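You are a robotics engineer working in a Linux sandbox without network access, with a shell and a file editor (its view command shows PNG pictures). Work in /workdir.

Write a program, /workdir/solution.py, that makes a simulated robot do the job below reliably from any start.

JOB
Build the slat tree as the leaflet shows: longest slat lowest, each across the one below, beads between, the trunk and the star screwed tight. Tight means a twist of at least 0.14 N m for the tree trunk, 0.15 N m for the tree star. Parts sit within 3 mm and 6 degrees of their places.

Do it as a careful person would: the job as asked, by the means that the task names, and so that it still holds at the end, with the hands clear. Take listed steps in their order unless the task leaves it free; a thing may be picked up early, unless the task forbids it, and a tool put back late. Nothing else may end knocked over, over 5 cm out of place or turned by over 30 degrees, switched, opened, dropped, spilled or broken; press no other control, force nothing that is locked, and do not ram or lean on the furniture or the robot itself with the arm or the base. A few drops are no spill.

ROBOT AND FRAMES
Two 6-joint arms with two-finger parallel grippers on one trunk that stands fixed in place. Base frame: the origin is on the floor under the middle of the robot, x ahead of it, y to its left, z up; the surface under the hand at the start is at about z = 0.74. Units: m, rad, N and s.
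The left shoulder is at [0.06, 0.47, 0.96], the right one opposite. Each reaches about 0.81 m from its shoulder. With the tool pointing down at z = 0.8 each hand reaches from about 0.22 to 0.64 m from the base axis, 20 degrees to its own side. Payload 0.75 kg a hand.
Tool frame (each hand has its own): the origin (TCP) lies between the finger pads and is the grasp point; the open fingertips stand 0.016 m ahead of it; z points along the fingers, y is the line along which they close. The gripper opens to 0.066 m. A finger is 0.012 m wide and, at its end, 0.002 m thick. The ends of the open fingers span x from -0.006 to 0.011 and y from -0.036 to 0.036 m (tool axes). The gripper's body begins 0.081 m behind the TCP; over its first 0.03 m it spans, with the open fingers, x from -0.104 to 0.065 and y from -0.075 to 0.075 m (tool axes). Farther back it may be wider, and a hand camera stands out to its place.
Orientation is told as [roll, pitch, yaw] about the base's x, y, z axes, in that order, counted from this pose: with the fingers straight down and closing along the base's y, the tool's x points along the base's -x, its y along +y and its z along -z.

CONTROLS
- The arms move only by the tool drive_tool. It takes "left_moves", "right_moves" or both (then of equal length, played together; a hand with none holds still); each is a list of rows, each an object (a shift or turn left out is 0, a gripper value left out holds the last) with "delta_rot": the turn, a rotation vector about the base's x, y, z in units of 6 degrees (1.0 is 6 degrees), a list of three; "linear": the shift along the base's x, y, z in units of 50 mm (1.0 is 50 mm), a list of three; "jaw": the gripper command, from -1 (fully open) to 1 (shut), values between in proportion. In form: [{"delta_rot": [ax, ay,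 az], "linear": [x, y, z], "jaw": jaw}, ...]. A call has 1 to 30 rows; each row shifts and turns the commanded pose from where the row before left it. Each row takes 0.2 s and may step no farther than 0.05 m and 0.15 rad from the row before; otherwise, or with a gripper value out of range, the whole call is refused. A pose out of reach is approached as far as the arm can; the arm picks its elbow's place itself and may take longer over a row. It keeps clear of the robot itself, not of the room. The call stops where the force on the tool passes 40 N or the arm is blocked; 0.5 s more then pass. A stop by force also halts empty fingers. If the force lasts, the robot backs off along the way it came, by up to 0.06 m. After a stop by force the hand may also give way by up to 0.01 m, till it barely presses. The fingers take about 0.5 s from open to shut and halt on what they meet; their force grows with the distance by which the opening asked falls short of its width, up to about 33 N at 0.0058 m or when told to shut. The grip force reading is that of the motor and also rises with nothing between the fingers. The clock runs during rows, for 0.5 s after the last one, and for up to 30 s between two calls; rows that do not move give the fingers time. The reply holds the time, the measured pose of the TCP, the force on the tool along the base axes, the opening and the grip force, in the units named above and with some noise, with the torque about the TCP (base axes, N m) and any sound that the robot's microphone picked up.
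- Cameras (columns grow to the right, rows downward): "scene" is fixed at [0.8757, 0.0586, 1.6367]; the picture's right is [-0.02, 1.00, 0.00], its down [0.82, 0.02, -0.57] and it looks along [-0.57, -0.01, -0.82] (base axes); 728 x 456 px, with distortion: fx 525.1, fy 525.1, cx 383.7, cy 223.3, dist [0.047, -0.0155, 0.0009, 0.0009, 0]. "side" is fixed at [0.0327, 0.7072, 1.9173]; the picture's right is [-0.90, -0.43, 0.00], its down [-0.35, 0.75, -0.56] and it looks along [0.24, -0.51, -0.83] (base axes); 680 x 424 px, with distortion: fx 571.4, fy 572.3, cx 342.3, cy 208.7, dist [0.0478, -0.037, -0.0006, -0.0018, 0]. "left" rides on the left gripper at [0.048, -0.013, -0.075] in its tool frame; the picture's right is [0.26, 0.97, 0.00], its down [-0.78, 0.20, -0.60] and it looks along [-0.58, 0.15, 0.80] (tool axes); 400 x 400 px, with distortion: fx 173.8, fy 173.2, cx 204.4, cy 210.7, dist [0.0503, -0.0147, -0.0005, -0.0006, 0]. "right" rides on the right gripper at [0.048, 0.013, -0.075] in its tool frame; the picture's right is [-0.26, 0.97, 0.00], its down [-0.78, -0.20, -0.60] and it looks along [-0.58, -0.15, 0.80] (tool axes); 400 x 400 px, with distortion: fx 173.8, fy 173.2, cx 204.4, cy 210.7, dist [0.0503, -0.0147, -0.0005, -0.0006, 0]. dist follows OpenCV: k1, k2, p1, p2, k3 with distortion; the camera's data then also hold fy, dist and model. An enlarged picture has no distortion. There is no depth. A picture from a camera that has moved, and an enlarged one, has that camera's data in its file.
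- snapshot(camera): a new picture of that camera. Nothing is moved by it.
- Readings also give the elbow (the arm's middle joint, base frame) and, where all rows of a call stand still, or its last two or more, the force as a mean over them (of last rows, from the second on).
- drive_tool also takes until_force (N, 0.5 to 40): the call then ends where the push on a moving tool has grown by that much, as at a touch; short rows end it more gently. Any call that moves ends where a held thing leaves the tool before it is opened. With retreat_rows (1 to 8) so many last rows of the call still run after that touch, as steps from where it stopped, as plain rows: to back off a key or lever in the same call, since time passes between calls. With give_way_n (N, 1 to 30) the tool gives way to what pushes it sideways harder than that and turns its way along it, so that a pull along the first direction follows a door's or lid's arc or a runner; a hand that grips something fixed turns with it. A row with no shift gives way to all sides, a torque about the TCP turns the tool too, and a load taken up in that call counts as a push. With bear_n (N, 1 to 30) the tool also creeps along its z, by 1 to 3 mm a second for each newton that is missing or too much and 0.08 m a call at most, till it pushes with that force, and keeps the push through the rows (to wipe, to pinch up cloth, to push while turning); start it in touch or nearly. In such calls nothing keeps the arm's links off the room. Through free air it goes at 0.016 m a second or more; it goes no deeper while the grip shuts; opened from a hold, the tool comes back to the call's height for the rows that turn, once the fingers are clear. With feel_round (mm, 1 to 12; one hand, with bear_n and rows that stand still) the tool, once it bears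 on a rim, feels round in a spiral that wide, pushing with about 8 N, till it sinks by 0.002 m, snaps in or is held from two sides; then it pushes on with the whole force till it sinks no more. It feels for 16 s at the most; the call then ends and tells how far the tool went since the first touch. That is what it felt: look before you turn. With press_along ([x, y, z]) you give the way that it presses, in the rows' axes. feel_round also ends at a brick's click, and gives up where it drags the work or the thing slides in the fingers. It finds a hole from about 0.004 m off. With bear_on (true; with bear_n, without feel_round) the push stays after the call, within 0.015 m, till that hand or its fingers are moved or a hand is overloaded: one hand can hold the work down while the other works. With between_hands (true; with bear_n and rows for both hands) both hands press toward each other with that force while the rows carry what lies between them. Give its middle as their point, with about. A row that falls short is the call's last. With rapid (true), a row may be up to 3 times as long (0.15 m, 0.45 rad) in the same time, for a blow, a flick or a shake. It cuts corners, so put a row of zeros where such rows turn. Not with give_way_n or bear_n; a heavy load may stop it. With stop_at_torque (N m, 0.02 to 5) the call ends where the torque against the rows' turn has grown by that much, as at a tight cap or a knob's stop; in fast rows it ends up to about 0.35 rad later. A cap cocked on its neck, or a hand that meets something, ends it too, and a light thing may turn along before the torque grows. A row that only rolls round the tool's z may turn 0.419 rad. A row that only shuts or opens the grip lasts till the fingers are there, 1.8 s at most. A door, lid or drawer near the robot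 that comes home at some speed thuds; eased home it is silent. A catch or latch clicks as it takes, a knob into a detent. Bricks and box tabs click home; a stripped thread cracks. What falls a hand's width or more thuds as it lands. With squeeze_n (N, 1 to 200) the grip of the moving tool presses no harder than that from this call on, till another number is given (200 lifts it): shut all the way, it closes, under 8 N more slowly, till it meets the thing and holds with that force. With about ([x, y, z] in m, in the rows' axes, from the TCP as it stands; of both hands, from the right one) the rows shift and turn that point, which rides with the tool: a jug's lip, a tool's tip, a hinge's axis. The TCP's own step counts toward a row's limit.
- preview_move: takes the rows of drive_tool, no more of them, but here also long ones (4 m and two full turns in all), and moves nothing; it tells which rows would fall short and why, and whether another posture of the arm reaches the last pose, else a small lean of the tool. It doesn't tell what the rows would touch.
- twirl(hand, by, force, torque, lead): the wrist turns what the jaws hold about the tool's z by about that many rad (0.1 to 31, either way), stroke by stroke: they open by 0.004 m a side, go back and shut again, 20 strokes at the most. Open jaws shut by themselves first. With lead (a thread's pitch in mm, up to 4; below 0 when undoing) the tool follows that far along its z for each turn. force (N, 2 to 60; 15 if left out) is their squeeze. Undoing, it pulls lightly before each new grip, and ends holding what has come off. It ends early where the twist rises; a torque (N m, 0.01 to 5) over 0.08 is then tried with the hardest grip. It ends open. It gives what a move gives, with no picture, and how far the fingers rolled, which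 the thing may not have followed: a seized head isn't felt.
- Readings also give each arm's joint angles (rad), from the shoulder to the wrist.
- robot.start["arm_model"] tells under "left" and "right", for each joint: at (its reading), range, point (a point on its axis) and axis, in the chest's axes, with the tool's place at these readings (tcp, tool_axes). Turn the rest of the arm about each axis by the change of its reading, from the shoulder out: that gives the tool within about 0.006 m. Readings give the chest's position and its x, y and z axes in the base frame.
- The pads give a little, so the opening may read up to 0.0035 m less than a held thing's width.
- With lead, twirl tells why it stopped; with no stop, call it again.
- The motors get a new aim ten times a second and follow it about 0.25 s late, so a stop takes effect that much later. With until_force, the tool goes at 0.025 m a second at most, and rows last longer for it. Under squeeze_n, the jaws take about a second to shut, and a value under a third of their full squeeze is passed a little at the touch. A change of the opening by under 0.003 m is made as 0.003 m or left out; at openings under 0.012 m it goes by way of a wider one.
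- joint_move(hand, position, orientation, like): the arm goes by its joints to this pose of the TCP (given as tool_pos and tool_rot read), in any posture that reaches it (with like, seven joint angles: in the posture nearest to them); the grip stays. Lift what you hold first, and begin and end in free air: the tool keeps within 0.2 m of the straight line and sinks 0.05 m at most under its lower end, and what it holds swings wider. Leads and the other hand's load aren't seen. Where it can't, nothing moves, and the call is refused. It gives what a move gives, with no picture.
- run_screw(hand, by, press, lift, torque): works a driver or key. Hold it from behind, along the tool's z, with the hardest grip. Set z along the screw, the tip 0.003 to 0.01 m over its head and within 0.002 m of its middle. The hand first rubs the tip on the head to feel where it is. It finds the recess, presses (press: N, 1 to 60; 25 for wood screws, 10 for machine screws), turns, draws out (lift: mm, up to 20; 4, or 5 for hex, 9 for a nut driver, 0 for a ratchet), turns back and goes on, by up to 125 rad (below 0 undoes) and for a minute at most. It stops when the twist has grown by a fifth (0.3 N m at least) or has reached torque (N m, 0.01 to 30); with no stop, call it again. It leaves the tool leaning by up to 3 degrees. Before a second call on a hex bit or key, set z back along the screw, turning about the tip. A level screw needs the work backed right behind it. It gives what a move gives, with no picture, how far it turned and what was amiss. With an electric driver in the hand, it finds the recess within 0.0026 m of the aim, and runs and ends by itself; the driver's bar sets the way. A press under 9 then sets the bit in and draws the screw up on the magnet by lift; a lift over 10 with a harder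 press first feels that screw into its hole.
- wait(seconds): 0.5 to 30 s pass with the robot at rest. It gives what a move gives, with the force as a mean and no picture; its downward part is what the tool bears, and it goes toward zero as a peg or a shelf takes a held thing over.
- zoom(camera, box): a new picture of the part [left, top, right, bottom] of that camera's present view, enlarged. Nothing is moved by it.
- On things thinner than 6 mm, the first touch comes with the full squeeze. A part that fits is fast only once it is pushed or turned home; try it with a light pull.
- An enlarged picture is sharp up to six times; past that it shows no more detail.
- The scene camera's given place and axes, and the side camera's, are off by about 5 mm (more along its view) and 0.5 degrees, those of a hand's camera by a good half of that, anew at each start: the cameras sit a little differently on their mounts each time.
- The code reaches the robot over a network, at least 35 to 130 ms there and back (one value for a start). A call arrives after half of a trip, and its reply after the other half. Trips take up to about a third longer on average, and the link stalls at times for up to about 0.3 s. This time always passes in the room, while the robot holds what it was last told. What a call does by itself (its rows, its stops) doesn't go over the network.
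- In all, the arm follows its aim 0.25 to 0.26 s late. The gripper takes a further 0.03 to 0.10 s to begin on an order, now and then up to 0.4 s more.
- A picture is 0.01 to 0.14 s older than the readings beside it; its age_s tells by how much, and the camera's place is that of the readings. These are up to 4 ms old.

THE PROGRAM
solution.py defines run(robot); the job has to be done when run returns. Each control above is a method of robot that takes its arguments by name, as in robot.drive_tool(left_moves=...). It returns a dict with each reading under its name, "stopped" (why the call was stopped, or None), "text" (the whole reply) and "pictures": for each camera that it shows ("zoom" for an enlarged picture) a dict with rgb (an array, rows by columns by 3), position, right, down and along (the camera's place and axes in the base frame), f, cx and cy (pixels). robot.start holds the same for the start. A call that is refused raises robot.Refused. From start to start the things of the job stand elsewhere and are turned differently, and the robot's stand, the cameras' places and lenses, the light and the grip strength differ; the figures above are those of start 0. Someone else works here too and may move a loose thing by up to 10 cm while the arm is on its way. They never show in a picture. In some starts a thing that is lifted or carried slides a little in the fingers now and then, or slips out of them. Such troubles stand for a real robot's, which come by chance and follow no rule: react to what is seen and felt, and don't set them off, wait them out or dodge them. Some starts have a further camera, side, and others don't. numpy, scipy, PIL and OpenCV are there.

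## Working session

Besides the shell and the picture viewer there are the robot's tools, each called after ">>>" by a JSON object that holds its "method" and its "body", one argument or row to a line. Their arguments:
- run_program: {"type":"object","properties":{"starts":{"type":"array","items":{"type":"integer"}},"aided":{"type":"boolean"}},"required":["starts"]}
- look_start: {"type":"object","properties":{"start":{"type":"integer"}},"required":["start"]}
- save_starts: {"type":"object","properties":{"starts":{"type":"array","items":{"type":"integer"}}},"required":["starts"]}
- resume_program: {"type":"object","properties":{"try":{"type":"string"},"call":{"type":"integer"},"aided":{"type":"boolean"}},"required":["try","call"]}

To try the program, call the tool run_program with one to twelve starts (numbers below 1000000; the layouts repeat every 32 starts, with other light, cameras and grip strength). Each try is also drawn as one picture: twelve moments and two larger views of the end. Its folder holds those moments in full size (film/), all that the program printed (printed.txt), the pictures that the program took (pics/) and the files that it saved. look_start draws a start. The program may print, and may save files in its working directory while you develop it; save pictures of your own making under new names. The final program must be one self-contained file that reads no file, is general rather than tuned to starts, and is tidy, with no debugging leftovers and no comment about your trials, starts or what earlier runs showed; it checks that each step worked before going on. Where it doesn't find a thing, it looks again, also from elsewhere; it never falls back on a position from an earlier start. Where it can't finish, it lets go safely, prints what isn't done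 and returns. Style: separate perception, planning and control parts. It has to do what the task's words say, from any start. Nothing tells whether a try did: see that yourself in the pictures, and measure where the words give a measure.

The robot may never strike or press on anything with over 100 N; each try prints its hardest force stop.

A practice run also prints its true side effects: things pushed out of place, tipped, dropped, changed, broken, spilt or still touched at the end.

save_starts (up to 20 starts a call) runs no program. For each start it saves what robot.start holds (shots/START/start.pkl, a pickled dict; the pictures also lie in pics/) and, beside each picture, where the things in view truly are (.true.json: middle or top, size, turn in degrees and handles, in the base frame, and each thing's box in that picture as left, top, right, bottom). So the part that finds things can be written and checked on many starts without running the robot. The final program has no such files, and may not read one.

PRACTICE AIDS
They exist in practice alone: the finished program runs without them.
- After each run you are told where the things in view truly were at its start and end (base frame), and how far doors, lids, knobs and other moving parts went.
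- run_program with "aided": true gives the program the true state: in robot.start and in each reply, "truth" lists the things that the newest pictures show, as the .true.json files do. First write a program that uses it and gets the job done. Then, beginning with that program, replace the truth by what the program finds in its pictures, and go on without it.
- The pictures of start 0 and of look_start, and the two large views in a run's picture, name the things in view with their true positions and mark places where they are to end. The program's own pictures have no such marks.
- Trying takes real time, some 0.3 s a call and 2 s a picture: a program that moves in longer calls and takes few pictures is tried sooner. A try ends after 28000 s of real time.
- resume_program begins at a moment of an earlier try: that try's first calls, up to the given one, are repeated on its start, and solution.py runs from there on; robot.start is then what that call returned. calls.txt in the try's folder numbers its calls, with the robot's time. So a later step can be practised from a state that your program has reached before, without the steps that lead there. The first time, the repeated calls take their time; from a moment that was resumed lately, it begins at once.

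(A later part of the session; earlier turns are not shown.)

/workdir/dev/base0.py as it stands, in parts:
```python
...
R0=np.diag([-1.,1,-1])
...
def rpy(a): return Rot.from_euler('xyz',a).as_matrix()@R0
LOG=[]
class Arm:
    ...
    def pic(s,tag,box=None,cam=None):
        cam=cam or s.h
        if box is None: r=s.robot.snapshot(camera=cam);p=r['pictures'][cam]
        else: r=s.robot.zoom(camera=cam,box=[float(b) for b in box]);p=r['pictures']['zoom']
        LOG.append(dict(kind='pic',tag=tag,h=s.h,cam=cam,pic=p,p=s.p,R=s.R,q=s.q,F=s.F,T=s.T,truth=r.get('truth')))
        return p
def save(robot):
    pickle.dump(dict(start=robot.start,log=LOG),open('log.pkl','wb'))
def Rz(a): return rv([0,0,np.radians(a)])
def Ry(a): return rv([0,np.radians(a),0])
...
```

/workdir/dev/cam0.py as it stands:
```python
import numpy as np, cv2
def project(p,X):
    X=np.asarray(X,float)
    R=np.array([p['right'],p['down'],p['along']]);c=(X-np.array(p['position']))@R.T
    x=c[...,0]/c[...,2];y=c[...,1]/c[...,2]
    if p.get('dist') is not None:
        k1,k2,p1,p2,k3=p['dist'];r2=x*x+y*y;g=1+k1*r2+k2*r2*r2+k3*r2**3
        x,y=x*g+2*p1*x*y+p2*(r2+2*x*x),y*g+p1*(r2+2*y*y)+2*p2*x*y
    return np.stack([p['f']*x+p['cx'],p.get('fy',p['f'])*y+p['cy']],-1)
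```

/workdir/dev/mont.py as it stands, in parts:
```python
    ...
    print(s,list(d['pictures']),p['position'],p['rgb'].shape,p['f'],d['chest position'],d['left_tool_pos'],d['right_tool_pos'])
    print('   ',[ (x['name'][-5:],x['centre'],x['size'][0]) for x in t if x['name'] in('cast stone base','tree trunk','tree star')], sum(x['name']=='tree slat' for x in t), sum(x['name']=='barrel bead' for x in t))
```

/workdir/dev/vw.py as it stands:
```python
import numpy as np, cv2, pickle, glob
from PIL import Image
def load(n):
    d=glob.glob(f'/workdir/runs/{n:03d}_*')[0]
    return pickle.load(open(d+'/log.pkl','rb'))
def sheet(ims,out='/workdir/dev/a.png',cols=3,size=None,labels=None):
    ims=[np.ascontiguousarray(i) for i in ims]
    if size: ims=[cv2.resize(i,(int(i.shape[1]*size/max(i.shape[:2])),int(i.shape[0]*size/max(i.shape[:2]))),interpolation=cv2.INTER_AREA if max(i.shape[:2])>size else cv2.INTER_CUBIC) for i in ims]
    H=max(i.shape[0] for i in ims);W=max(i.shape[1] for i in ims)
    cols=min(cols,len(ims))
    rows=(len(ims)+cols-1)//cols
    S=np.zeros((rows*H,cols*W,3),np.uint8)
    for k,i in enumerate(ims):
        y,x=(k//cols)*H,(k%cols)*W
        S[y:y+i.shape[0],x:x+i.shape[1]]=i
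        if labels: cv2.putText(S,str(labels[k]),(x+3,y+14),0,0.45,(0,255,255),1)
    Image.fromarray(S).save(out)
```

View /workdir/dev/a.png

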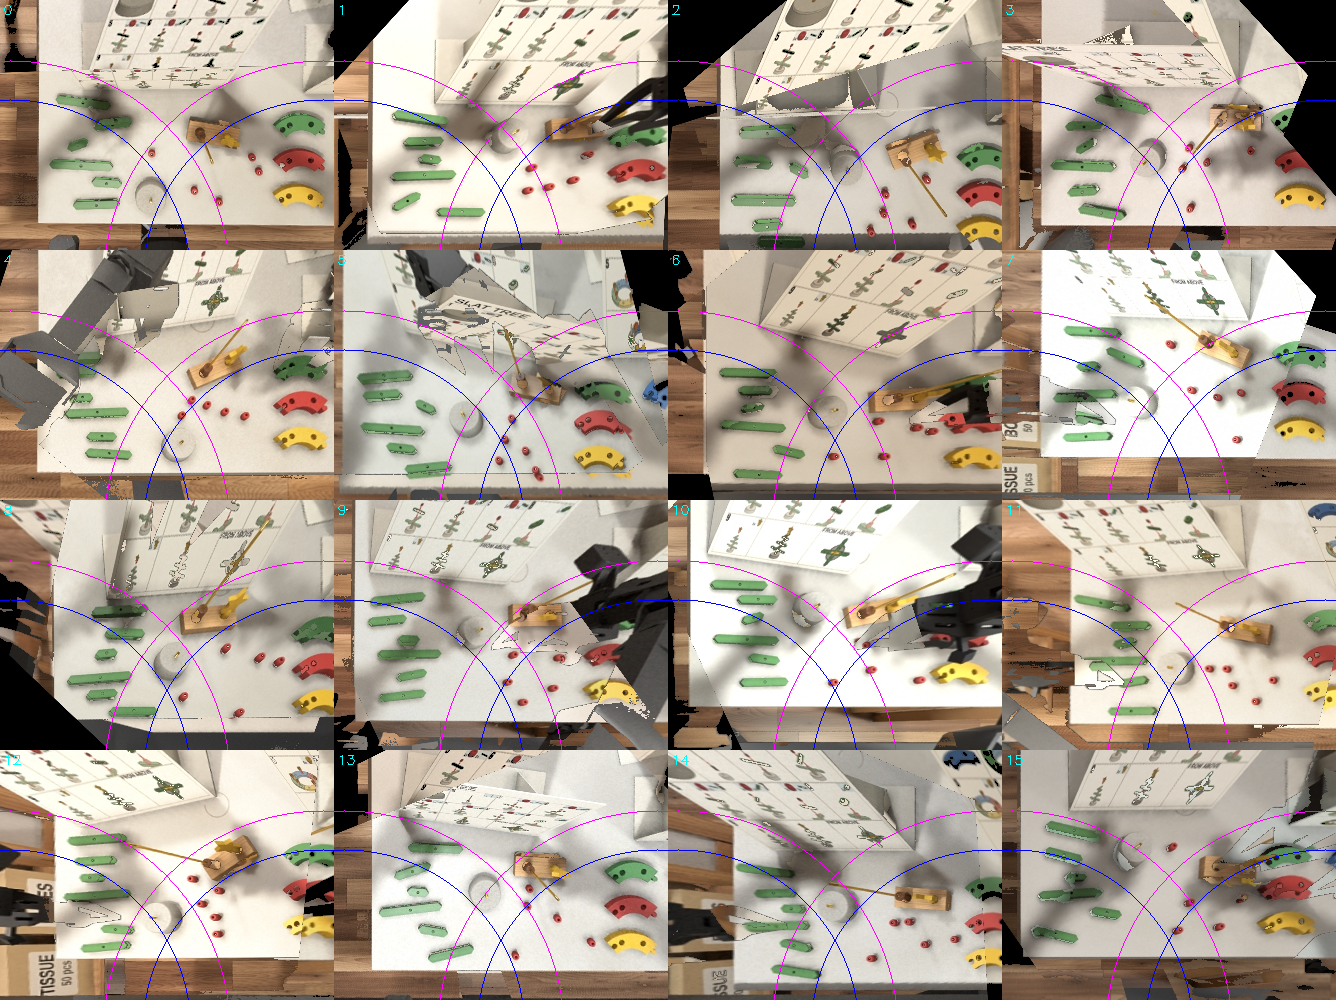

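View /workdir/dev/b.png

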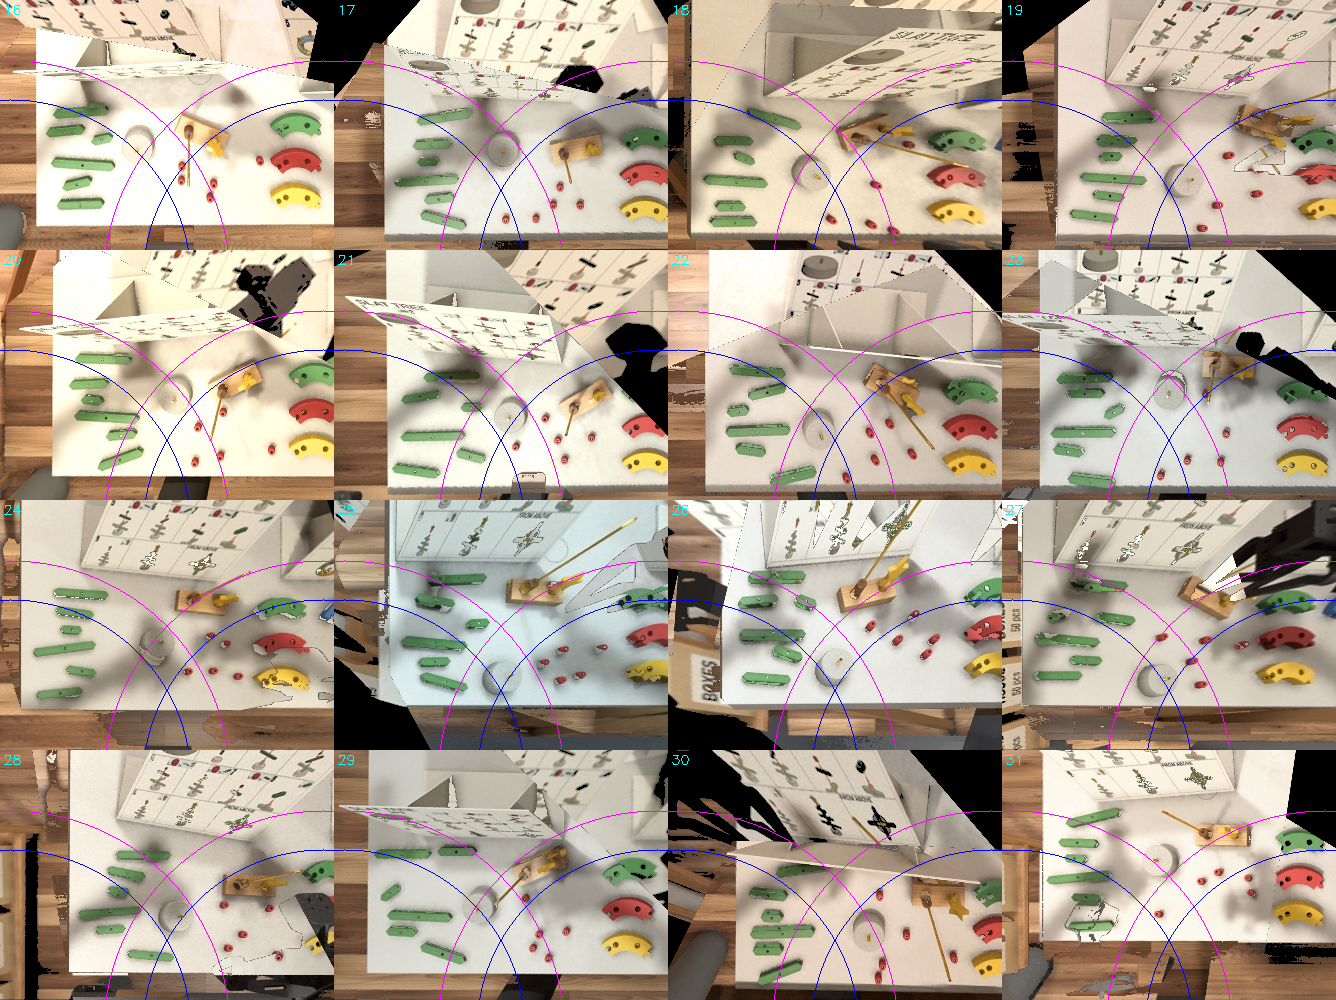

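```bash
cd /workdir/dev; cat > vis0.py <<'E'
import numpy as np, cv2
from scipy.spatial.transform import Rotation as Rot
from scipy.ndimage import map_coordinates
def rv(v): return Rot.from_rotvec(v).as_matrix()
def lg(R): return Rot.from_matrix(R).as_rotvec()
def frame(R=None,p=(0,0,0)):
    T=np.eye(4);T[:3,3]=p
    if R is not None:T[:3,:3]=R
    return T
def app(T,X): return np.asarray(X)@T[:3,:3].T+T[:3,3]
def inv(T): return frame(T[:3,:3].T,-T[:3,:3].T@T[:3,3])
def nudge(T,d,c=None):
    c=T[:3,3] if c is None else c
    R=rv(d[3:]);return frame(R@T[:3,:3],R@(T[:3,3]-c)+c+d[:3])
class View:
    def __init__(s,p):
        s.rgb=p['rgb'].astype(np.float32);s.f=np.array([p['f'],p.get('fy',p['f'])]);s.c=np.array([p['cx'],p['cy']]);s.dist=p.get('dist')
        U,_,V=np.linalg.svd(np.array([p['right'],p['down'],p['along']]).T)
        s.T0=frame(U@V,p['position']);s.T=s.T0.copy();s.h,s.w=s.rgb.shape[:2]
    def cam(s,X): return (X-s.T[:3,3])@s.T[:3,:3]
    def pix(s,X):
        c=s.cam(np.asarray(X,float));z=np.maximum(c[...,2],1e-3);x=c[...,0]/z;y=c[...,1]/z
        if s.dist is not None:
            k1,k2,p1,p2,k3=s.dist;r2=np.minimum(x*x+y*y,3.);g=1+k1*r2+k2*r2*r2+k3*r2**3
            x,y=x*g+2*p1*x*y+p2*(r2+2*x*x),y*g+p1*(r2+2*y*y)+2*p2*x*y
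        return np.stack([x,y],-1)*s.f+s.c
    def chan(s,k):
        R,G,B=np.moveaxis(s.rgb,-1,0)
        if k=='green': return (G-np.maximum(R,B))/(G+20)
        if k=='red': return (R-np.maximum(G,B))/(R+20)
        if k=='yellow': return (np.minimum(R,G*1.2)-B)/(R+20)
def lathe(prof,n=48):
    a=np.arange(n)*2*np.pi/n
    return np.concatenate([np.stack([r*np.cos(a),r*np.sin(a),np.full(n,z)],1) for r,z in prof])
def slat(L,W=0.024,H=0.011,tip=0.012):
    h=np.array([[L/2,0],[L/2-tip,W/2],[-L/2+tip,W/2],[-L/2,0],[-L/2+tip,-W/2],[L/2-tip,-W/2]])
    return np.concatenate([np.c_[h,np.full(6,z)] for z in(0,H)])
def outline(v,X,step=3.):
    c=v.cam(X)
    if c[:,2].min()<0.01: return np.zeros((0,3)),np.zeros((0,2))
    u=c[:,:2]/c[:,2:]*v.f
    idx=cv2.convexHull(u.astype(np.float32),returnPoints=False)[:,0]
    a,b=idx,np.roll(idx,-1);e=u[b]-u[a];l=np.linalg.norm(e,axis=1)+1e-9;cum=np.r_[0,np.cumsum(l)]
    s=np.arange(step/2,cum[-1],step);k=np.searchsorted(cum,s)-1;t=(s-cum[k])/l[k]
    za,zb=c[a[k],2],c[b[k],2];t=t*za/(t*za+(1-t)*zb)
    P=X[a[k]]*(1-t[:,None])+X[b[k]]*t[:,None]
    n=np.stack([e[k,1],-e[k,0]],1)/l[k,None]
    n*=np.sign(((u[a[k]]-u.mean(0))*n).sum(1))[:,None]
    return P,n
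def edges(v,P,n,ch,thr,rng):
    u=v.pix(P);ok=(u[:,0]>3)&(u[:,0]<v.w-4)&(u[:,1]>3)&(u[:,1]<v.h-4)
    P,n,u=P[ok],n[ok],u[ok]
    s=np.arange(-rng-3,rng+3.01,0.5);Q=u[:,None]+n[:,None]*s[None,:,None]
    co=[Q[...,1],Q[...,0]]
    m=map_coordinates(v.chan(ch),co,order=1,mode='nearest')
    C=np.stack([map_coordinates(v.rgb[...,i],co,order=1,mode='nearest') for i in range(3)],-1)
    cr=(m[:,:-1]>thr)&(m[:,1:]<=thr);cr[:,:6]=0;cr[:,-6:]=0
    cost=np.where(cr,np.abs(s[:-1]),1e9);j=cost.argmin(1);ok=cost.min(1)<1e8;j=np.clip(j,6,len(s)-8)
    i=np.arange(len(P))[:,None];W=C[i,j[:,None]+np.arange(-5,7)]
    a,b=W[:,0],W[:,-1];d=a-b
    al=np.clip(((W-b[:,None])*d[:,None]).sum(-1)/((d*d).sum(-1)[:,None]+1),0,1)
    off=s[j-5]+0.5*(al.sum(1)-0.5)
    ok&=(b.max(1)>55)&(m[i[:,0],j-5]>thr)&(m[i[:,0],j+6]<thr)
    return P[ok],n[ok],(u+n*off[:,None])[ok]
def grad(v,P,n):
    return np.stack([((v.pix(P+1e-5*e)-v.pix(P-1e-5*e))*n).sum(1)/2e-5 for e in np.eye(3)],1)
E
cat > err1.py <<'E'
from vw import *
from vis0 import *
import sys
np.set_printoptions(precision=1,suppress=True,linewidth=200)
def objs(truth):
    o=[]
    for t in truth:
        T=frame(rv([0,0,np.radians(t['yaw'])]),t['centre'][:2]+[0.74])
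        if t['name']=='tree slat': o.append(('green',0.12,app(T,slat(t['size'][0]))))
        if t['name']=='barrel bead': o.append(('red',0.25,app(T,lathe([(0.008,0),(0.0105,0.003),(0.0105,0.012),(0.008,0.015)]))))
    return o
def fit(v,O,c):
    for rng,sig in((25,10),(20,6),(14,4),(8,2),(5,1),(3,0.7),(3,0.5),(3,.5)):
        E=[edges(v,*outline(v,X,2),ch,thr,rng) for ch,thr,X in O]
        P,n,u=[np.concatenate([e[i] for e in E]) for i in range(3)]
        for it in range(3):
            r=((v.pix(P)-u)*n).sum(1);g=grad(v,P,n);J=-np.c_[g,np.cross(P-c,g)]
            w=1/(1+(r/sig)**2)/sig**2;H=J.T@(J*w[:,None])/4+np.diag([1/0.01**2]*3+[1/0.1**2]*3)
            v.T=nudge(v.T,-np.linalg.solve(H,J.T@(w*r)/4),c)
    return np.median(np.abs(r)),len(r),np.sqrt(np.diag(np.linalg.inv(H)))
def draw(v,O):
    im=v.rgb.astype(np.uint8).copy()
    for ch,thr,X in O:
        for p in v.pix(outline(v,X,2)[0]):
            if abs(p).max()<1000: cv2.circle(im,tuple(np.round(p).astype(int)),0,(255,0,255))
    return im
if __name__=='__main__':
    D=load(5);O=objs(D['start']['truth']);ims=[]
    for e in D['log']:
        if e['kind']=='pic' and e['tag'] in('start','grid','slat','base','bead','holder'):
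            v=View(e['pic']);m,N,sd=fit(v,O,e['p']);E=v.T@inv(v.T0)
            print(e['h'][0],np.round(e['p']*1000),'q',np.round(np.degrees(e['q'][[0,1,3,4,5,6]])),'dp',(app(E,e['p'])-e['p'])*1000,'dw',np.degrees(lg(E[:3,:3])),'res %.2f %d'%(m,N),np.degrees(sd[3:]).max().round(2))
            ims.append(draw(v,O))
    sheet(ims[::3],cols=4,size=330)
E
python3 err1.py
```

```text
l [ 360.  211. 1044.] q [41.  8. 83.  0. 90. 41.] dp [ 2.7  3.3 -1.8] dw [-0.3 -2.5  0.3] res 0.19 328 0.26
l [400. 200. 954.] q [38. 16. 89.  0. 74. 39.] dp [2.9 2.  0.1] dw [-0.3 -2.3 -0.1] res 0.21 421 0.39
l [400. 200. 875.] q [38. 22. 96.  0. 61. 39.] dp [ 2.9 -0.1  0.7] dw [ 0.1 -2.1 -0.5] res 0.26 475 0.26
l [398. 203. 872.] q [39. 22. 97. -1. 61. 84.] dp [2.6 1.9 0.9] dw [ 0.1 -2.2 -0.3] res 0.32 481 0.24
l [397. 204. 870.] q [ 39.  23.  96.  -1.  62. 129.] dp [2.1 3.9 1.2] dw [ 0.5 -1.7 -0.3] res 0.35 457 0.26
l [397. 202. 869.] q [38. 23. 96.  1. 61. -8.] dp [ 1.5 -2.1  0.7] dw [-0.  -1.9 -0.3] res 0.29 534 0.12
l [397. 202. 870.] q [ 38.  23.  96.   1.  62. -52.] dp [-1.  -3.5  0.3] dw [ 0.2 -1.8 -0.1] res 0.35 602 0.09
l [495. 151. 868.] q [36. 43. 61.  0. 77. 36.] dp [ 2.6 -0.7  0.8] dw [ 0.4 -2.4  0.4] res 0.45 475 0.18
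l [320. 251. 870.] q [ 40.   8. 118.   0.  54.  40.] dp [3.2 0.1 2.2] dw [ 0.1 -1.8 -0.5] res 0.31 380 0.29
l [347.  54. 869.] q [56. 35. 74. -0. 70. 55.] dp [ 2.3 -1.   0.9] dw [-0.4 -2.2 -0.1] res 0.25 390 0.15
l [349.  51. 955.] q [55. 34. 61. -0. 87. 55.] dp [ 3.  -0.6  1.9] dw [-0.4 -2.1  0.2] res 0.20 415 0.19
l [350.  52. 965.] q [ 56.  33.  59.  -1.  89. 145.] dp [2.8 2.2 2.6] dw [-0.1 -1.7  0.6] res 0.22 270 0.35
l [348.  51. 962.] q [ 55.  33.  60.   1.  89. -35.] dp [ 0.4 -2.9  2. ] dw [-0.4 -1.6  0.4] res 0.22 335 0.17
l [443.  50. 965.] q [ 48.  55.  19.   0. 106.  43.] dp [ 2.8 -1.3  2. ] dw [-0.2 -2.2  0.9] res 0.26 488 0.13
l [394. 201. 942.] q [39. 17. 90.  0. 74. 35.] dp [ 2.7  0.4 -0. ] dw [ 0.  -2.3 -0.1] res 0.24 427 0.35
l [393. 201. 874.] q [39. 21. 98.  0. 60. 35.] dp [ 3.2 -0.7  1.4] dw [-0.  -2.  -0.4] res 0.26 494 0.24
l [449. 214. 800.] q [ 33.  36.  89.   1.  57. -66.] dp [-2.1 -2.9  1.6] dw [ 0.5 -1.7 -0.1] res 0.37 597 0.05
l [349.  23. 829.] q [57. 44. 67. -0. 69. 53.] dp [ 1.9 -2.8  1.3] dw [-0.3 -2.1 -0.1] res 0.25 304 0.17
r [ 397. -154.  952.] q [43. 23. 80.  1. 78. 43.] dp [-1.9  5.4 -0.3] dw [-0.1 -2.6  4.9] res 0.25 139 0.97
r [ 399. -152.  875.] q [43. 27. 87.  1. 65. 43.] dp [ 1.7  5.8 -0.5] dw [ 0.1 -1.5  5. ] res 0.28 185 0.34
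r [ 397. -152.  872.] q [43. 28. 87.  1. 65. -3.] dp [-0.5  7.6 -0.2] dw [ 0.3 -1.7  5. ] res 0.22 355 0.16
r [ 397. -153.  872.] q [ 43.  28.  86.   1.  67. -48.] dp [-2.7  7.8 -1. ] dw [ 0.6 -1.7  5.1] res 0.19 365 0.17
r [ 397. -154.  867.] q [43. 28. 87. -0. 65. 88.] dp [ 2.   3.9 -0.4] dw [-0.1 -0.9  5. ] res 0.18 162 0.66
r [347.  -4. 869.] q [58. 45. 57.  0. 78. 58.] dp [-1.4  6.8 -0. ] dw [ 0.5 -1.6  4.8] res 0.27 299 0.11
r [348.  -1. 959.] q [58. 45. 39.  0. 97. 58.] dp [-1.4  6.9 -0.1] dw [ 0.4 -1.6  4.4] res 0.20 384 0.14
r [348.  -0. 968.] q [58. 45. 37.  1. 98. 13.] dp [-1.9  8.1  1.7] dw [ 0.8 -1.4  4.4] res 0.19 384 0.18
r [410. -22. 967.] q [ 52.  55.  19.   1. 106.  24.] dp [0.7 9.7 8.8] dw [ 1.6 -2.6  4.2] res 0.22 392 0.15
r [ 306. -122.  945.] q [54. 17. 90.  1. 74. 27.] dp [0.9 7.7 1.7] dw [ 0.6 -1.4  4.9] res 0.17 253 0.25
r [305. -86. 791.] q [57. 34. 93.  1. 53. 29.] dp [-1.5  8.5 -0.7] dw [ 0.8 -1.5  5.4] res 0.30 321 0.08
r [357. -53. 843.] q [ 65.  32.  91. -36.  48.  59.] dp [-5.  11.9  3.5] dw [-1.  -1.   5.2] res 0.26 243 0.2
```

View /workdir/dev/a.png

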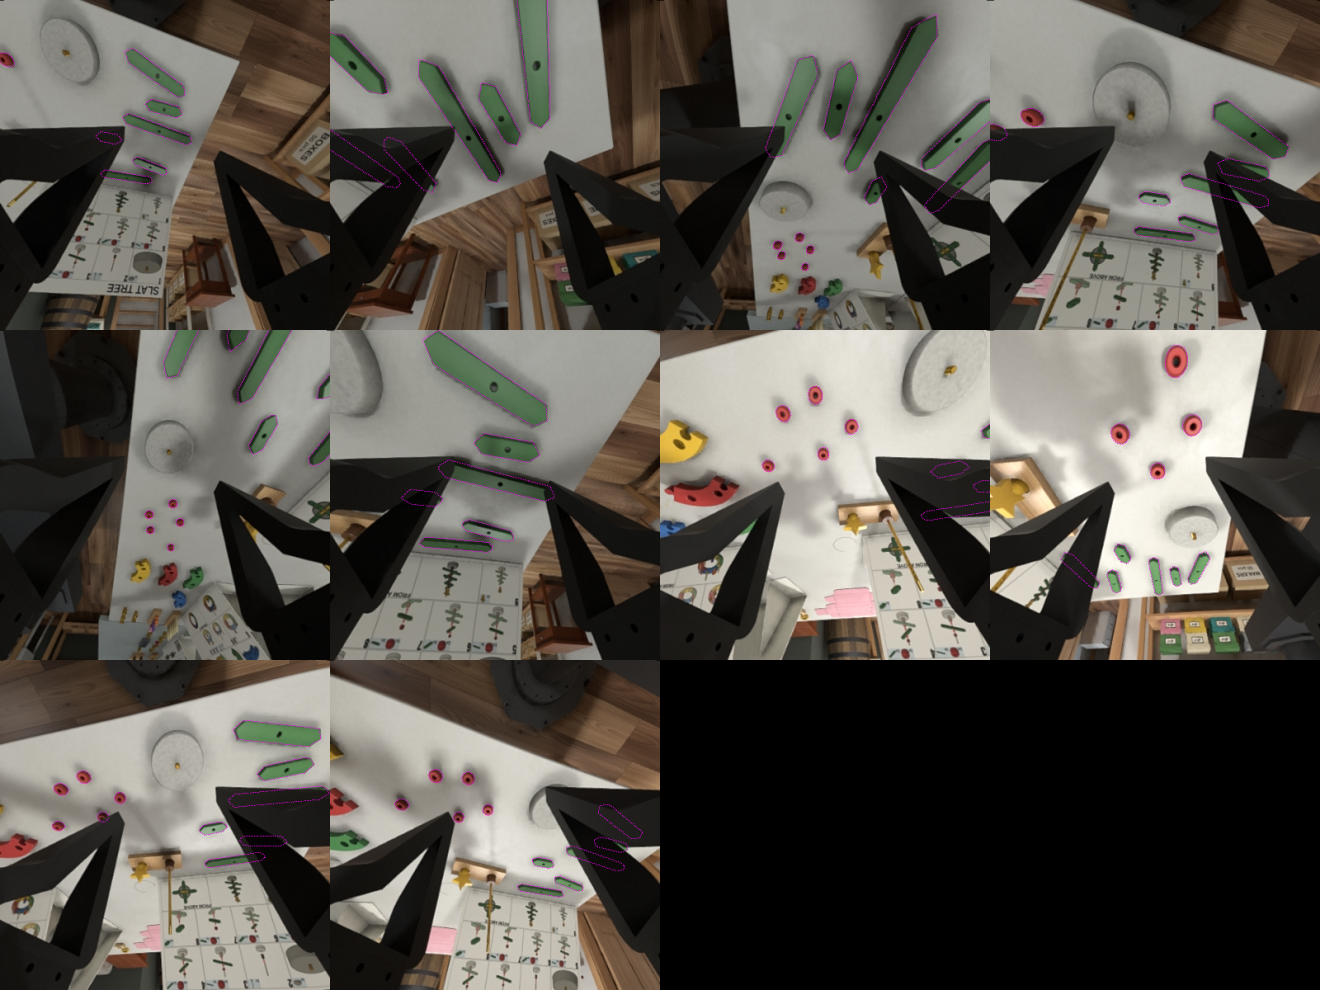

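```bash
cd /workdir; cat > dev/kin0.py <<'E'
L1,L2,L3=0.30594,0.3,0.2
TOOL=np.array([[0,0,1.],[0,1,0],[-1,0,0]])
def rx(a): return rv([a,0,0])
def ry(a): return rv([0,a,0])
def rz(a): return rv([0,0,a])
def fk(S,q):
    A=rz(q[0])@ry(q[1]);B=A@ry(q[2]);C=B@rx(q[3])@ry(q[4])@rx(q[5])
    return S+L1*A[:,0]+L2*B[:,0]+L3*C[:,0],C@TOOL
def ik(S,p,R):
    d=p-L3*R[:,2]-S;D=np.linalg.norm(d)
    a=np.arctan2(d[1],d[0]);e=np.arctan2(d[2],np.hypot(d[0],d[1]))+np.arccos(min(1,(L1**2+D**2-L2**2)/(2*L1*D)))
    b=np.pi-np.arccos(max(-1,(L1**2+L2**2-D**2)/(2*L1*L2)))
    M=(rz(a)@ry(b-e)).T@R@TOOL.T
    return np.array([a,-e,b,np.arctan2(M[1,0],-M[2,0]),np.arccos(M[0,0]),np.arctan2(M[0,1],M[0,2])])
SH={'left':np.array([0.06,0.47,0.96]),'right':np.array([0.06,-0.47,0.96])}
def reach(h,p,R): return np.linalg.norm(np.array(p)-L3*R[:,2]-SH[h])
E
cat dev/base0.py dev/kin0.py dev/cam0.py - > solution.py <<'E'
def run(robot):
    L=Arm(robot,'left');R=Arm(robot,'right')
    def go(A,p,Rm):
        assert reach(A.h,p,Rm)<0.597,(p,reach(A.h,p,Rm))
        A.go(p,Rm,rest=2)
    R.go([0.25,-0.45,1.05],R0)
    go(L,(0.33,0.04,0.98),Rz(-10)@R0)
    q0=ik(SH['left'],L.cp,L.cR)
    amp=np.array([0.015,0.03,0.03,0.03,0.03,0.03])
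    tri=np.r_[np.arange(0,8),np.arange(8,-8,-1),np.arange(-8,9)]/8
    for t in tri:
        p,Rm=fk(SH['left'],q0+amp*t*np.array([1,1,-1,1,1,1]));L.go(p,Rm,rest=2);LOG[-1]['tag']='hyst'
    go(L,(0.25,0.4,1.05),R0)
    sc=L.pic('scene',cam='scene')
    def zoomat(A,tag,X,cam,pic,half):
        u=project(pic,X);A.pic(tag,[u[0]-half*1.0,u[1]-half*.6,u[0]+half*1.0,u[1]+half*.6] if cam=='scene' else [u[0]-half,u[1]-half,u[0]+half,u[1]+half],cam=cam)
    for X in [(0.61,-0.041,0.92),(0.607,-0.081,0.775),(0.357,0.017,0.76),(0.402,-0.108,0.747),(0.518,0.084,0.745),(0.406,0.211,0.745)]:
        zoomat(L,'sz',X,'scene',sc,60)
    for A,ps in((L,[((0.40,0.2,0.87),0,0),((0.40,0.2,0.87),-90,30),((0.40,0.2,0.87),-90,-30),((0.55,0.15,0.85),-40,30),((0.40,0.1,0.85),60,-30),((0.35,0.25,0.85),0,35),((0.33,0.04,0.98),-10,0),((0.33,0.04,0.98),-100,0),((0.33,0.04,0.98),-100,25),((0.33,0.04,0.98),80,0)]),
                (R,[((0.40,-0.15,0.87),0,0),((0.40,-0.15,0.87),90,30),((0.40,-0.15,0.87),90,-30),((0.48,-0.1,0.85),40,30),((0.40,-0.1,0.85),-60,-30),((0.35,-0.25,0.85),60,35),((0.33,-0.04,0.98),10,0),((0.33,-0.04,0.98),100,0),((0.33,-0.04,0.98),60,25),((0.33,-0.04,0.98),-60,0)])):
        for p,a,t in ps:
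            Rm=Rz(a)@Ry(-t)@R0
            if reach(A.h,p,Rm)<0.595: go(A,p,Rm);A.pic('grid')
        if A is L:
            go(L,(0.406,0.211,0.88),Rz(-90)@R0);go(L,(0.406,0.211,0.79),Rz(-90)@R0);pc=L.pic('near');zoomat(L,'nearz',(0.406,0.211,0.751),'left',pc,33)
            zoomat(L,'nearz',(0.406,0.17,0.751),'left',pc,40)
            go(L,(0.406,0.211,0.88),Rz(-90)@R0)
            go(L,(0.25,0.4,1.05),R0)
    go(R,(0.402,-0.108,0.88),R0);go(R,(0.402,-0.118,0.785),R0);pc=R.pic('near');zoomat(R,'nearz',(0.402,-0.108,0.75),'right',pc,40)
    go(R,(0.402,-0.108,0.88),R0)
    go(R,(0.53,-0.13,0.83),Rz(10)@Ry(-35)@R0);pc=R.pic('near');zoomat(R,'nearz',(0.605,-0.121,0.785),'right',pc,60)
    go(R,(0.5,-0.13,0.95),Rz(10)@Ry(-35)@R0)
    go(R,(0.56,-0.07,0.95),Rz(35)@Ry(-35)@R0);pc=R.pic('near');zoomat(R,'nearz',(0.61,-0.041,0.925),'right',pc,40)
    save(robot)
E
```

```text
(no output)
```

>>> {"method": "run_program", "body": {
  "starts": [25],
  "aided": true
}}

```text
start 25: the program ran to its end; ended at 147 s after 110 calls; force stops 0; side effects: none; picture: runs/006_start25/film.png
truly, at the start (base frame, m): cast stone base middle [0.357, 0.017, 0.758], turned 178.0 degrees; tree slat middle [0.46, 0.211, 0.745], turned -95.0 degrees; barrel bead middle [0.351, -0.159, 0.747], turned 111.0 degrees; tree slat middle [0.646, 0.143, 0.745], turned -87.0 degrees; barrel bead middle [0.402, -0.108, 0.747], turned 167.0 degrees; tree slat middle [0.346, 0.182, 0.745], turned -106.0 degrees; barrel bead middle [0.365, -0.215, 0.747], turned -177.0 degrees; tree slat middle [0.582, 0.21, 0.745], turned -101.0 degrees; barrel bead middle [0.439, -0.164, 0.747], turned -153.0 degrees; tree slat middle [0.406, 0.211, 0.745], turned -89.0 degrees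; barrel bead middle [0.444, -0.277, 0.747], turned -179.0 degrees; tree slat middle [0.518, 0.084, 0.745], turned -87.0 degrees; tree trunk middle [0.61, -0.041, 0.838], turned 176.0 degrees; tree star middle [0.605, -0.121, 0.781], turned -94.0 degrees
truly, at the end (base frame, m): cast stone base middle [0.357, 0.017, 0.758], turned 178.0 degrees; tree slat middle [0.46, 0.211, 0.745], turned -95.0 degrees; barrel bead middle [0.351, -0.159, 0.747], turned 111.0 degrees; tree slat middle [0.646, 0.143, 0.745], turned -87.0 degrees; barrel bead middle [0.402, -0.108, 0.747], turned 167.0 degrees; tree slat middle [0.346, 0.182, 0.745], turned -106.0 degrees; barrel bead middle [0.365, -0.215, 0.747], turned -177.0 degrees; tree slat middle [0.582, 0.21, 0.745], turned -101.0 degrees; barrel bead middle [0.439, -0.164, 0.747], turned -153.0 degrees; tree slat middle [0.406, 0.211, 0.745], turned -89.0 degrees; barrel bead middle [0.444, -0.277, 0.747], turned -179.0 degrees; tree slat middle [0.518, 0.084, 0.745], turned -87.0 degrees; tree trunk middle [0.61, -0.041, 0.838], turned 176.0 degrees; tree star middle [0.605, -0.121, 0.781], turned -94.0 degrees; trunk holder middle [0.607, -0.081, 0.748], turned -94.0 degrees; leaflet middle [0.797, 0.112, 0.873], turned -91.0 degrees
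```

```bash
cd /workdir/dev; python3 -c "
from vw import *
from base0 import *
exec(open('kin0.py').read())
np.set_printoptions(precision=1,suppress=True,linewidth=200)
L=load(6)['log']
q0=None
for e in L:
    if e.get('tag')=='hyst':
        r=e['r'];qc=ik(SH['left'],e['cp'],e['cR']);q=ik(SH['left'],np.array(r['left_tool_pos']),rpy(r['left_tool_rot']))
        if q0 is None:q0=qc;print(q0.round(3).tolist(),r['left_joint angles'])
        print((qc-q0)*1000,(q-q0)*1000,(qc-q)*1000)
P=[e for e in L if e['kind']=='pic']
sheet([e['pic']['rgb'] for e in P if e['tag']=='sz'],cols=2)
sheet([e['pic']['rgb'] for e in P if e['tag'] in('near','nearz')],'b.png',cols=3)
"
```

```text
[-1.01, -0.824, 0.839, -0.0, 1.556, -0.836] [1.009, 0.545, 0.0, 1.052, 0.0, 1.548, 0.834]
[0. 0. 0. 0. 0. 0.] [ 1.1 -5.2 14.8 -0.1 -6.8  0.6] [ -1.1   5.2 -14.8   0.1   6.8  -0.6]
[ 1.9  3.7 -3.7  3.8  3.7  3.7] [ 0.9 -3.2 11.8  6.2 -4.7  0.2] [  1.    7.  -15.5  -2.4   8.5   3.6]
[ 3.8  7.5 -7.5  7.5  7.5  7.5] [ 2.2 -2.9 11.9  6.2 -5.2  1.5] [  1.6  10.4 -19.4   1.3  12.7   6. ]
[  5.6  11.3 -11.2  11.3  11.2  11.2] [ 2.9  4.   7.  10.1  2.8 11.2] [  2.7   7.3 -18.3   1.2   8.4   0.1]
[  7.5  15.  -15.   15.   15.   15. ] [ 6.3  6.8  4.6 10.1  2.4 14.6] [  1.2   8.2 -19.6   4.9  12.6   0.4]
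[  9.4  18.8 -18.7  18.8  18.7  18.8] [ 7.2  6.7  5.1 15.8  2.2 15.3] [  2.2  12.  -23.9   3.   16.6   3.5]
[ 11.2  22.5 -22.5  22.5  22.5  22.5] [ 8.  13.4 -3.7 20.5 12.2 18.2] [  3.3   9.1 -18.8   2.   10.3   4.3]
[ 13.1  26.2 -26.2  26.3  26.2  26.2] [10.3 14.4 -2.7 25.6  9.6 21.3] [  2.9  11.9 -23.6   0.7  16.7   5. ]
[ 15.  30. -30.  30.  30.  30.] [ 10.6  24.  -15.1  31.   23.8  24.9] [  4.4   6.  -14.9  -1.    6.2   5.1]
[ 13.1  26.2 -26.2  26.3  26.2  26.2] [ 10.5  24.1 -15.   31.8  18.7  23.5] [  2.7   2.2 -11.2  -5.6   7.6   2.7]
[ 11.2  22.5 -22.5  22.5  22.5  22.5] [ 10.2  24.2 -14.9  31.8  18.5  23.2] [ 1.1 -1.7 -7.6 -9.3  4.  -0.7]
[  9.4  18.8 -18.7  18.8  18.7  18.8] [ 10.5  23.4 -14.5  21.9  18.5  24.8] [-1.1 -4.7 -4.3 -3.2  0.3 -6. ]
[  7.5  15.  -15.   15.   15.   15. ] [ 8.2 23.6 -7.5 21.7  7.4 11.2] [-0.7 -8.6 -7.5 -6.7  7.6  3.8]
[  5.6  11.3 -11.2  11.3  11.2  11.2] [ 5.9 23.4 -7.5 21.7  7.6  8.9] [ -0.3 -12.2  -3.7 -10.4   3.6   2.3]
[ 3.8  7.5 -7.5  7.5  7.5  7.5] [ 6.3 21.8 -3.2 11.1  3.8  9.6] [ -2.5 -14.3  -4.3  -3.6   3.7  -2.1]
[ 1.9  3.7 -3.7  3.8  3.7  3.7] [ 3.8 21.4 -2.9 11.1  3.9  7.1] [ -2.  -17.7  -0.8  -7.3  -0.1  -3.4]
[0. 0. 0. 0. 0. 0.] [ 3.7 17.9  9.   1.9 -7.   5.2] [ -3.7 -17.9  -9.   -1.9   7.   -5.2]
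[-1.9 -3.7  3.7 -3.7 -3.7 -3.8] [ 1.6 15.5  9.8  1.1 -7.5 -4.9] [ -3.4 -19.3  -6.   -4.9   3.8   1.2]
[-3.7 -7.5  7.5 -7.5 -7.5 -7.5] [-1.3 13.  12.3 -0.2 -9.1 -7.8] [ -2.4 -20.5  -4.8  -7.3   1.6   0.3]
[ -5.6 -11.3  11.3 -11.2 -11.3 -11.2] [ -2.    7.8  15.5  -8.5 -11.8  -9.2] [ -3.6 -19.   -4.3  -2.8   0.5  -2. ]
[ -7.5 -15.   15.  -15.  -15.  -15. ] [ -3.8   3.6  21.6  -7.5 -18.6 -10.1] [ -3.7 -18.6  -6.6  -7.5   3.6  -4.9]
[ -9.4 -18.7  18.8 -18.7 -18.8 -18.8] [ -4.    0.2  24.1 -18.6 -21.2 -11.9] [ -5.3 -19.   -5.3  -0.1   2.5  -6.8]
[-11.2 -22.5  22.5 -22.5 -22.5 -22.5] [ -8.3  -4.4  28.3 -18.2 -26.6 -25.2] [ -3.  -18.1  -5.8  -4.3   4.1   2.7]
[-13.1 -26.3  26.3 -26.2 -26.3 -26.2] [-13.2  -6.9  29.1 -18.6 -28.7 -30.1] [  0.1 -19.4  -2.8  -7.6   2.4   3.8]
[-15. -30.  30. -30. -30. -30.] [-13.   -8.1  30.  -28.4 -30.6 -29.6] [ -2.  -21.9  -0.   -1.6   0.6  -0.4]
[-13.1 -26.3  26.3 -26.2 -26.3 -26.2] [-13.5 -10.9  34.4 -24.1 -33.2 -30.1] [  0.4 -15.3  -8.1  -2.2   6.9   3.9]
[-11.2 -22.5  22.5 -22.5 -22.5 -22.5] [-13.5 -11.   33.8 -24.1 -32.5 -30.1] [  2.2 -11.5 -11.3   1.6  10.    7.6]
[ -9.4 -18.7  18.8 -18.7 -18.8 -18.8] [-12.4 -11.6  32.7 -19.6 -25.3 -20.3] [  3.   -7.1 -14.    0.8   6.6   1.5]
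[ -7.5 -15.   15.  -15.  -15.  -15. ] [ -9.  -11.2  30.8 -19.6 -23.7 -17. ] [  1.5  -3.8 -15.8   4.6   8.7   2. ]
[ -5.6 -11.3  11.3 -11.2 -11.3 -11.2] [ -7.1 -11.7  31.2 -14.7 -22.6 -15.2] [  1.5   0.5 -20.    3.4  11.3   3.9]
[-3.7 -7.5  7.5 -7.5 -7.5 -7.5] [ -5.5 -11.3  29.5 -10.4 -22.3 -11.7] [  1.7   3.8 -22.    2.9  14.8   4.2]
[-1.9 -3.7  3.7 -3.7 -3.7 -3.8] [ -3.2 -10.3  21.   -6.3 -11.8  -9.6] [  1.3   6.5 -17.2   2.6   8.1   5.8]
[0. 0. 0. 0. 0. 0.] [-2.  -7.8 17.1  0.  -9.3 -0.5] [  2.    7.8 -17.1  -0.    9.3   0.5]
[ 1.9  3.7 -3.7  3.8  3.7  3.7] [-0.7 -3.8 12.4  4.8 -6.3  0.7] [  2.5   7.5 -16.2  -1.1  10.    3.1]
[ 3.8  7.5 -7.5  7.5  7.5  7.5] [ 1.5 -3.3 11.3  4.8 -5.6  2.9] [  2.2  10.8 -18.8   2.7  13.1   4.6]
[  5.6  11.3 -11.2  11.3  11.2  11.2] [ 2.6  8.9 -2.3 10.8  5.2  3.9] [ 3.1  2.4 -9.   0.5  6.   7.4]
[  7.5  15.  -15.   15.   15.   15. ] [ 6.   9.  -2.6 10.8  5.3  7.3] [  1.5   6.  -12.4   4.2   9.7   7.7]
[  9.4  18.8 -18.7  18.8  18.7  18.8] [ 6.6 11.  -2.7 17.9  7.9 19.7] [  2.8   7.8 -16.    0.8  10.9  -1. ]
[ 11.2  22.5 -22.5  22.5  22.5  22.5] [ 9.4 12.  -2.7 19.3  8.3 19.6] [  1.8  10.5 -19.8   3.2  14.2   2.9]
[ 13.1  26.2 -26.2  26.3  26.2  26.2] [10.5 13.5 -1.5 24.1 10.6 22.5] [  2.6  12.8 -24.7   2.1  15.6   3.7]
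[ 15.  30. -30.  30.  30.  30.] [ 13.8  22.2 -11.4  28.9  22.4  27. ] [  1.2   7.8 -18.6   1.1   7.6   3. ]
```

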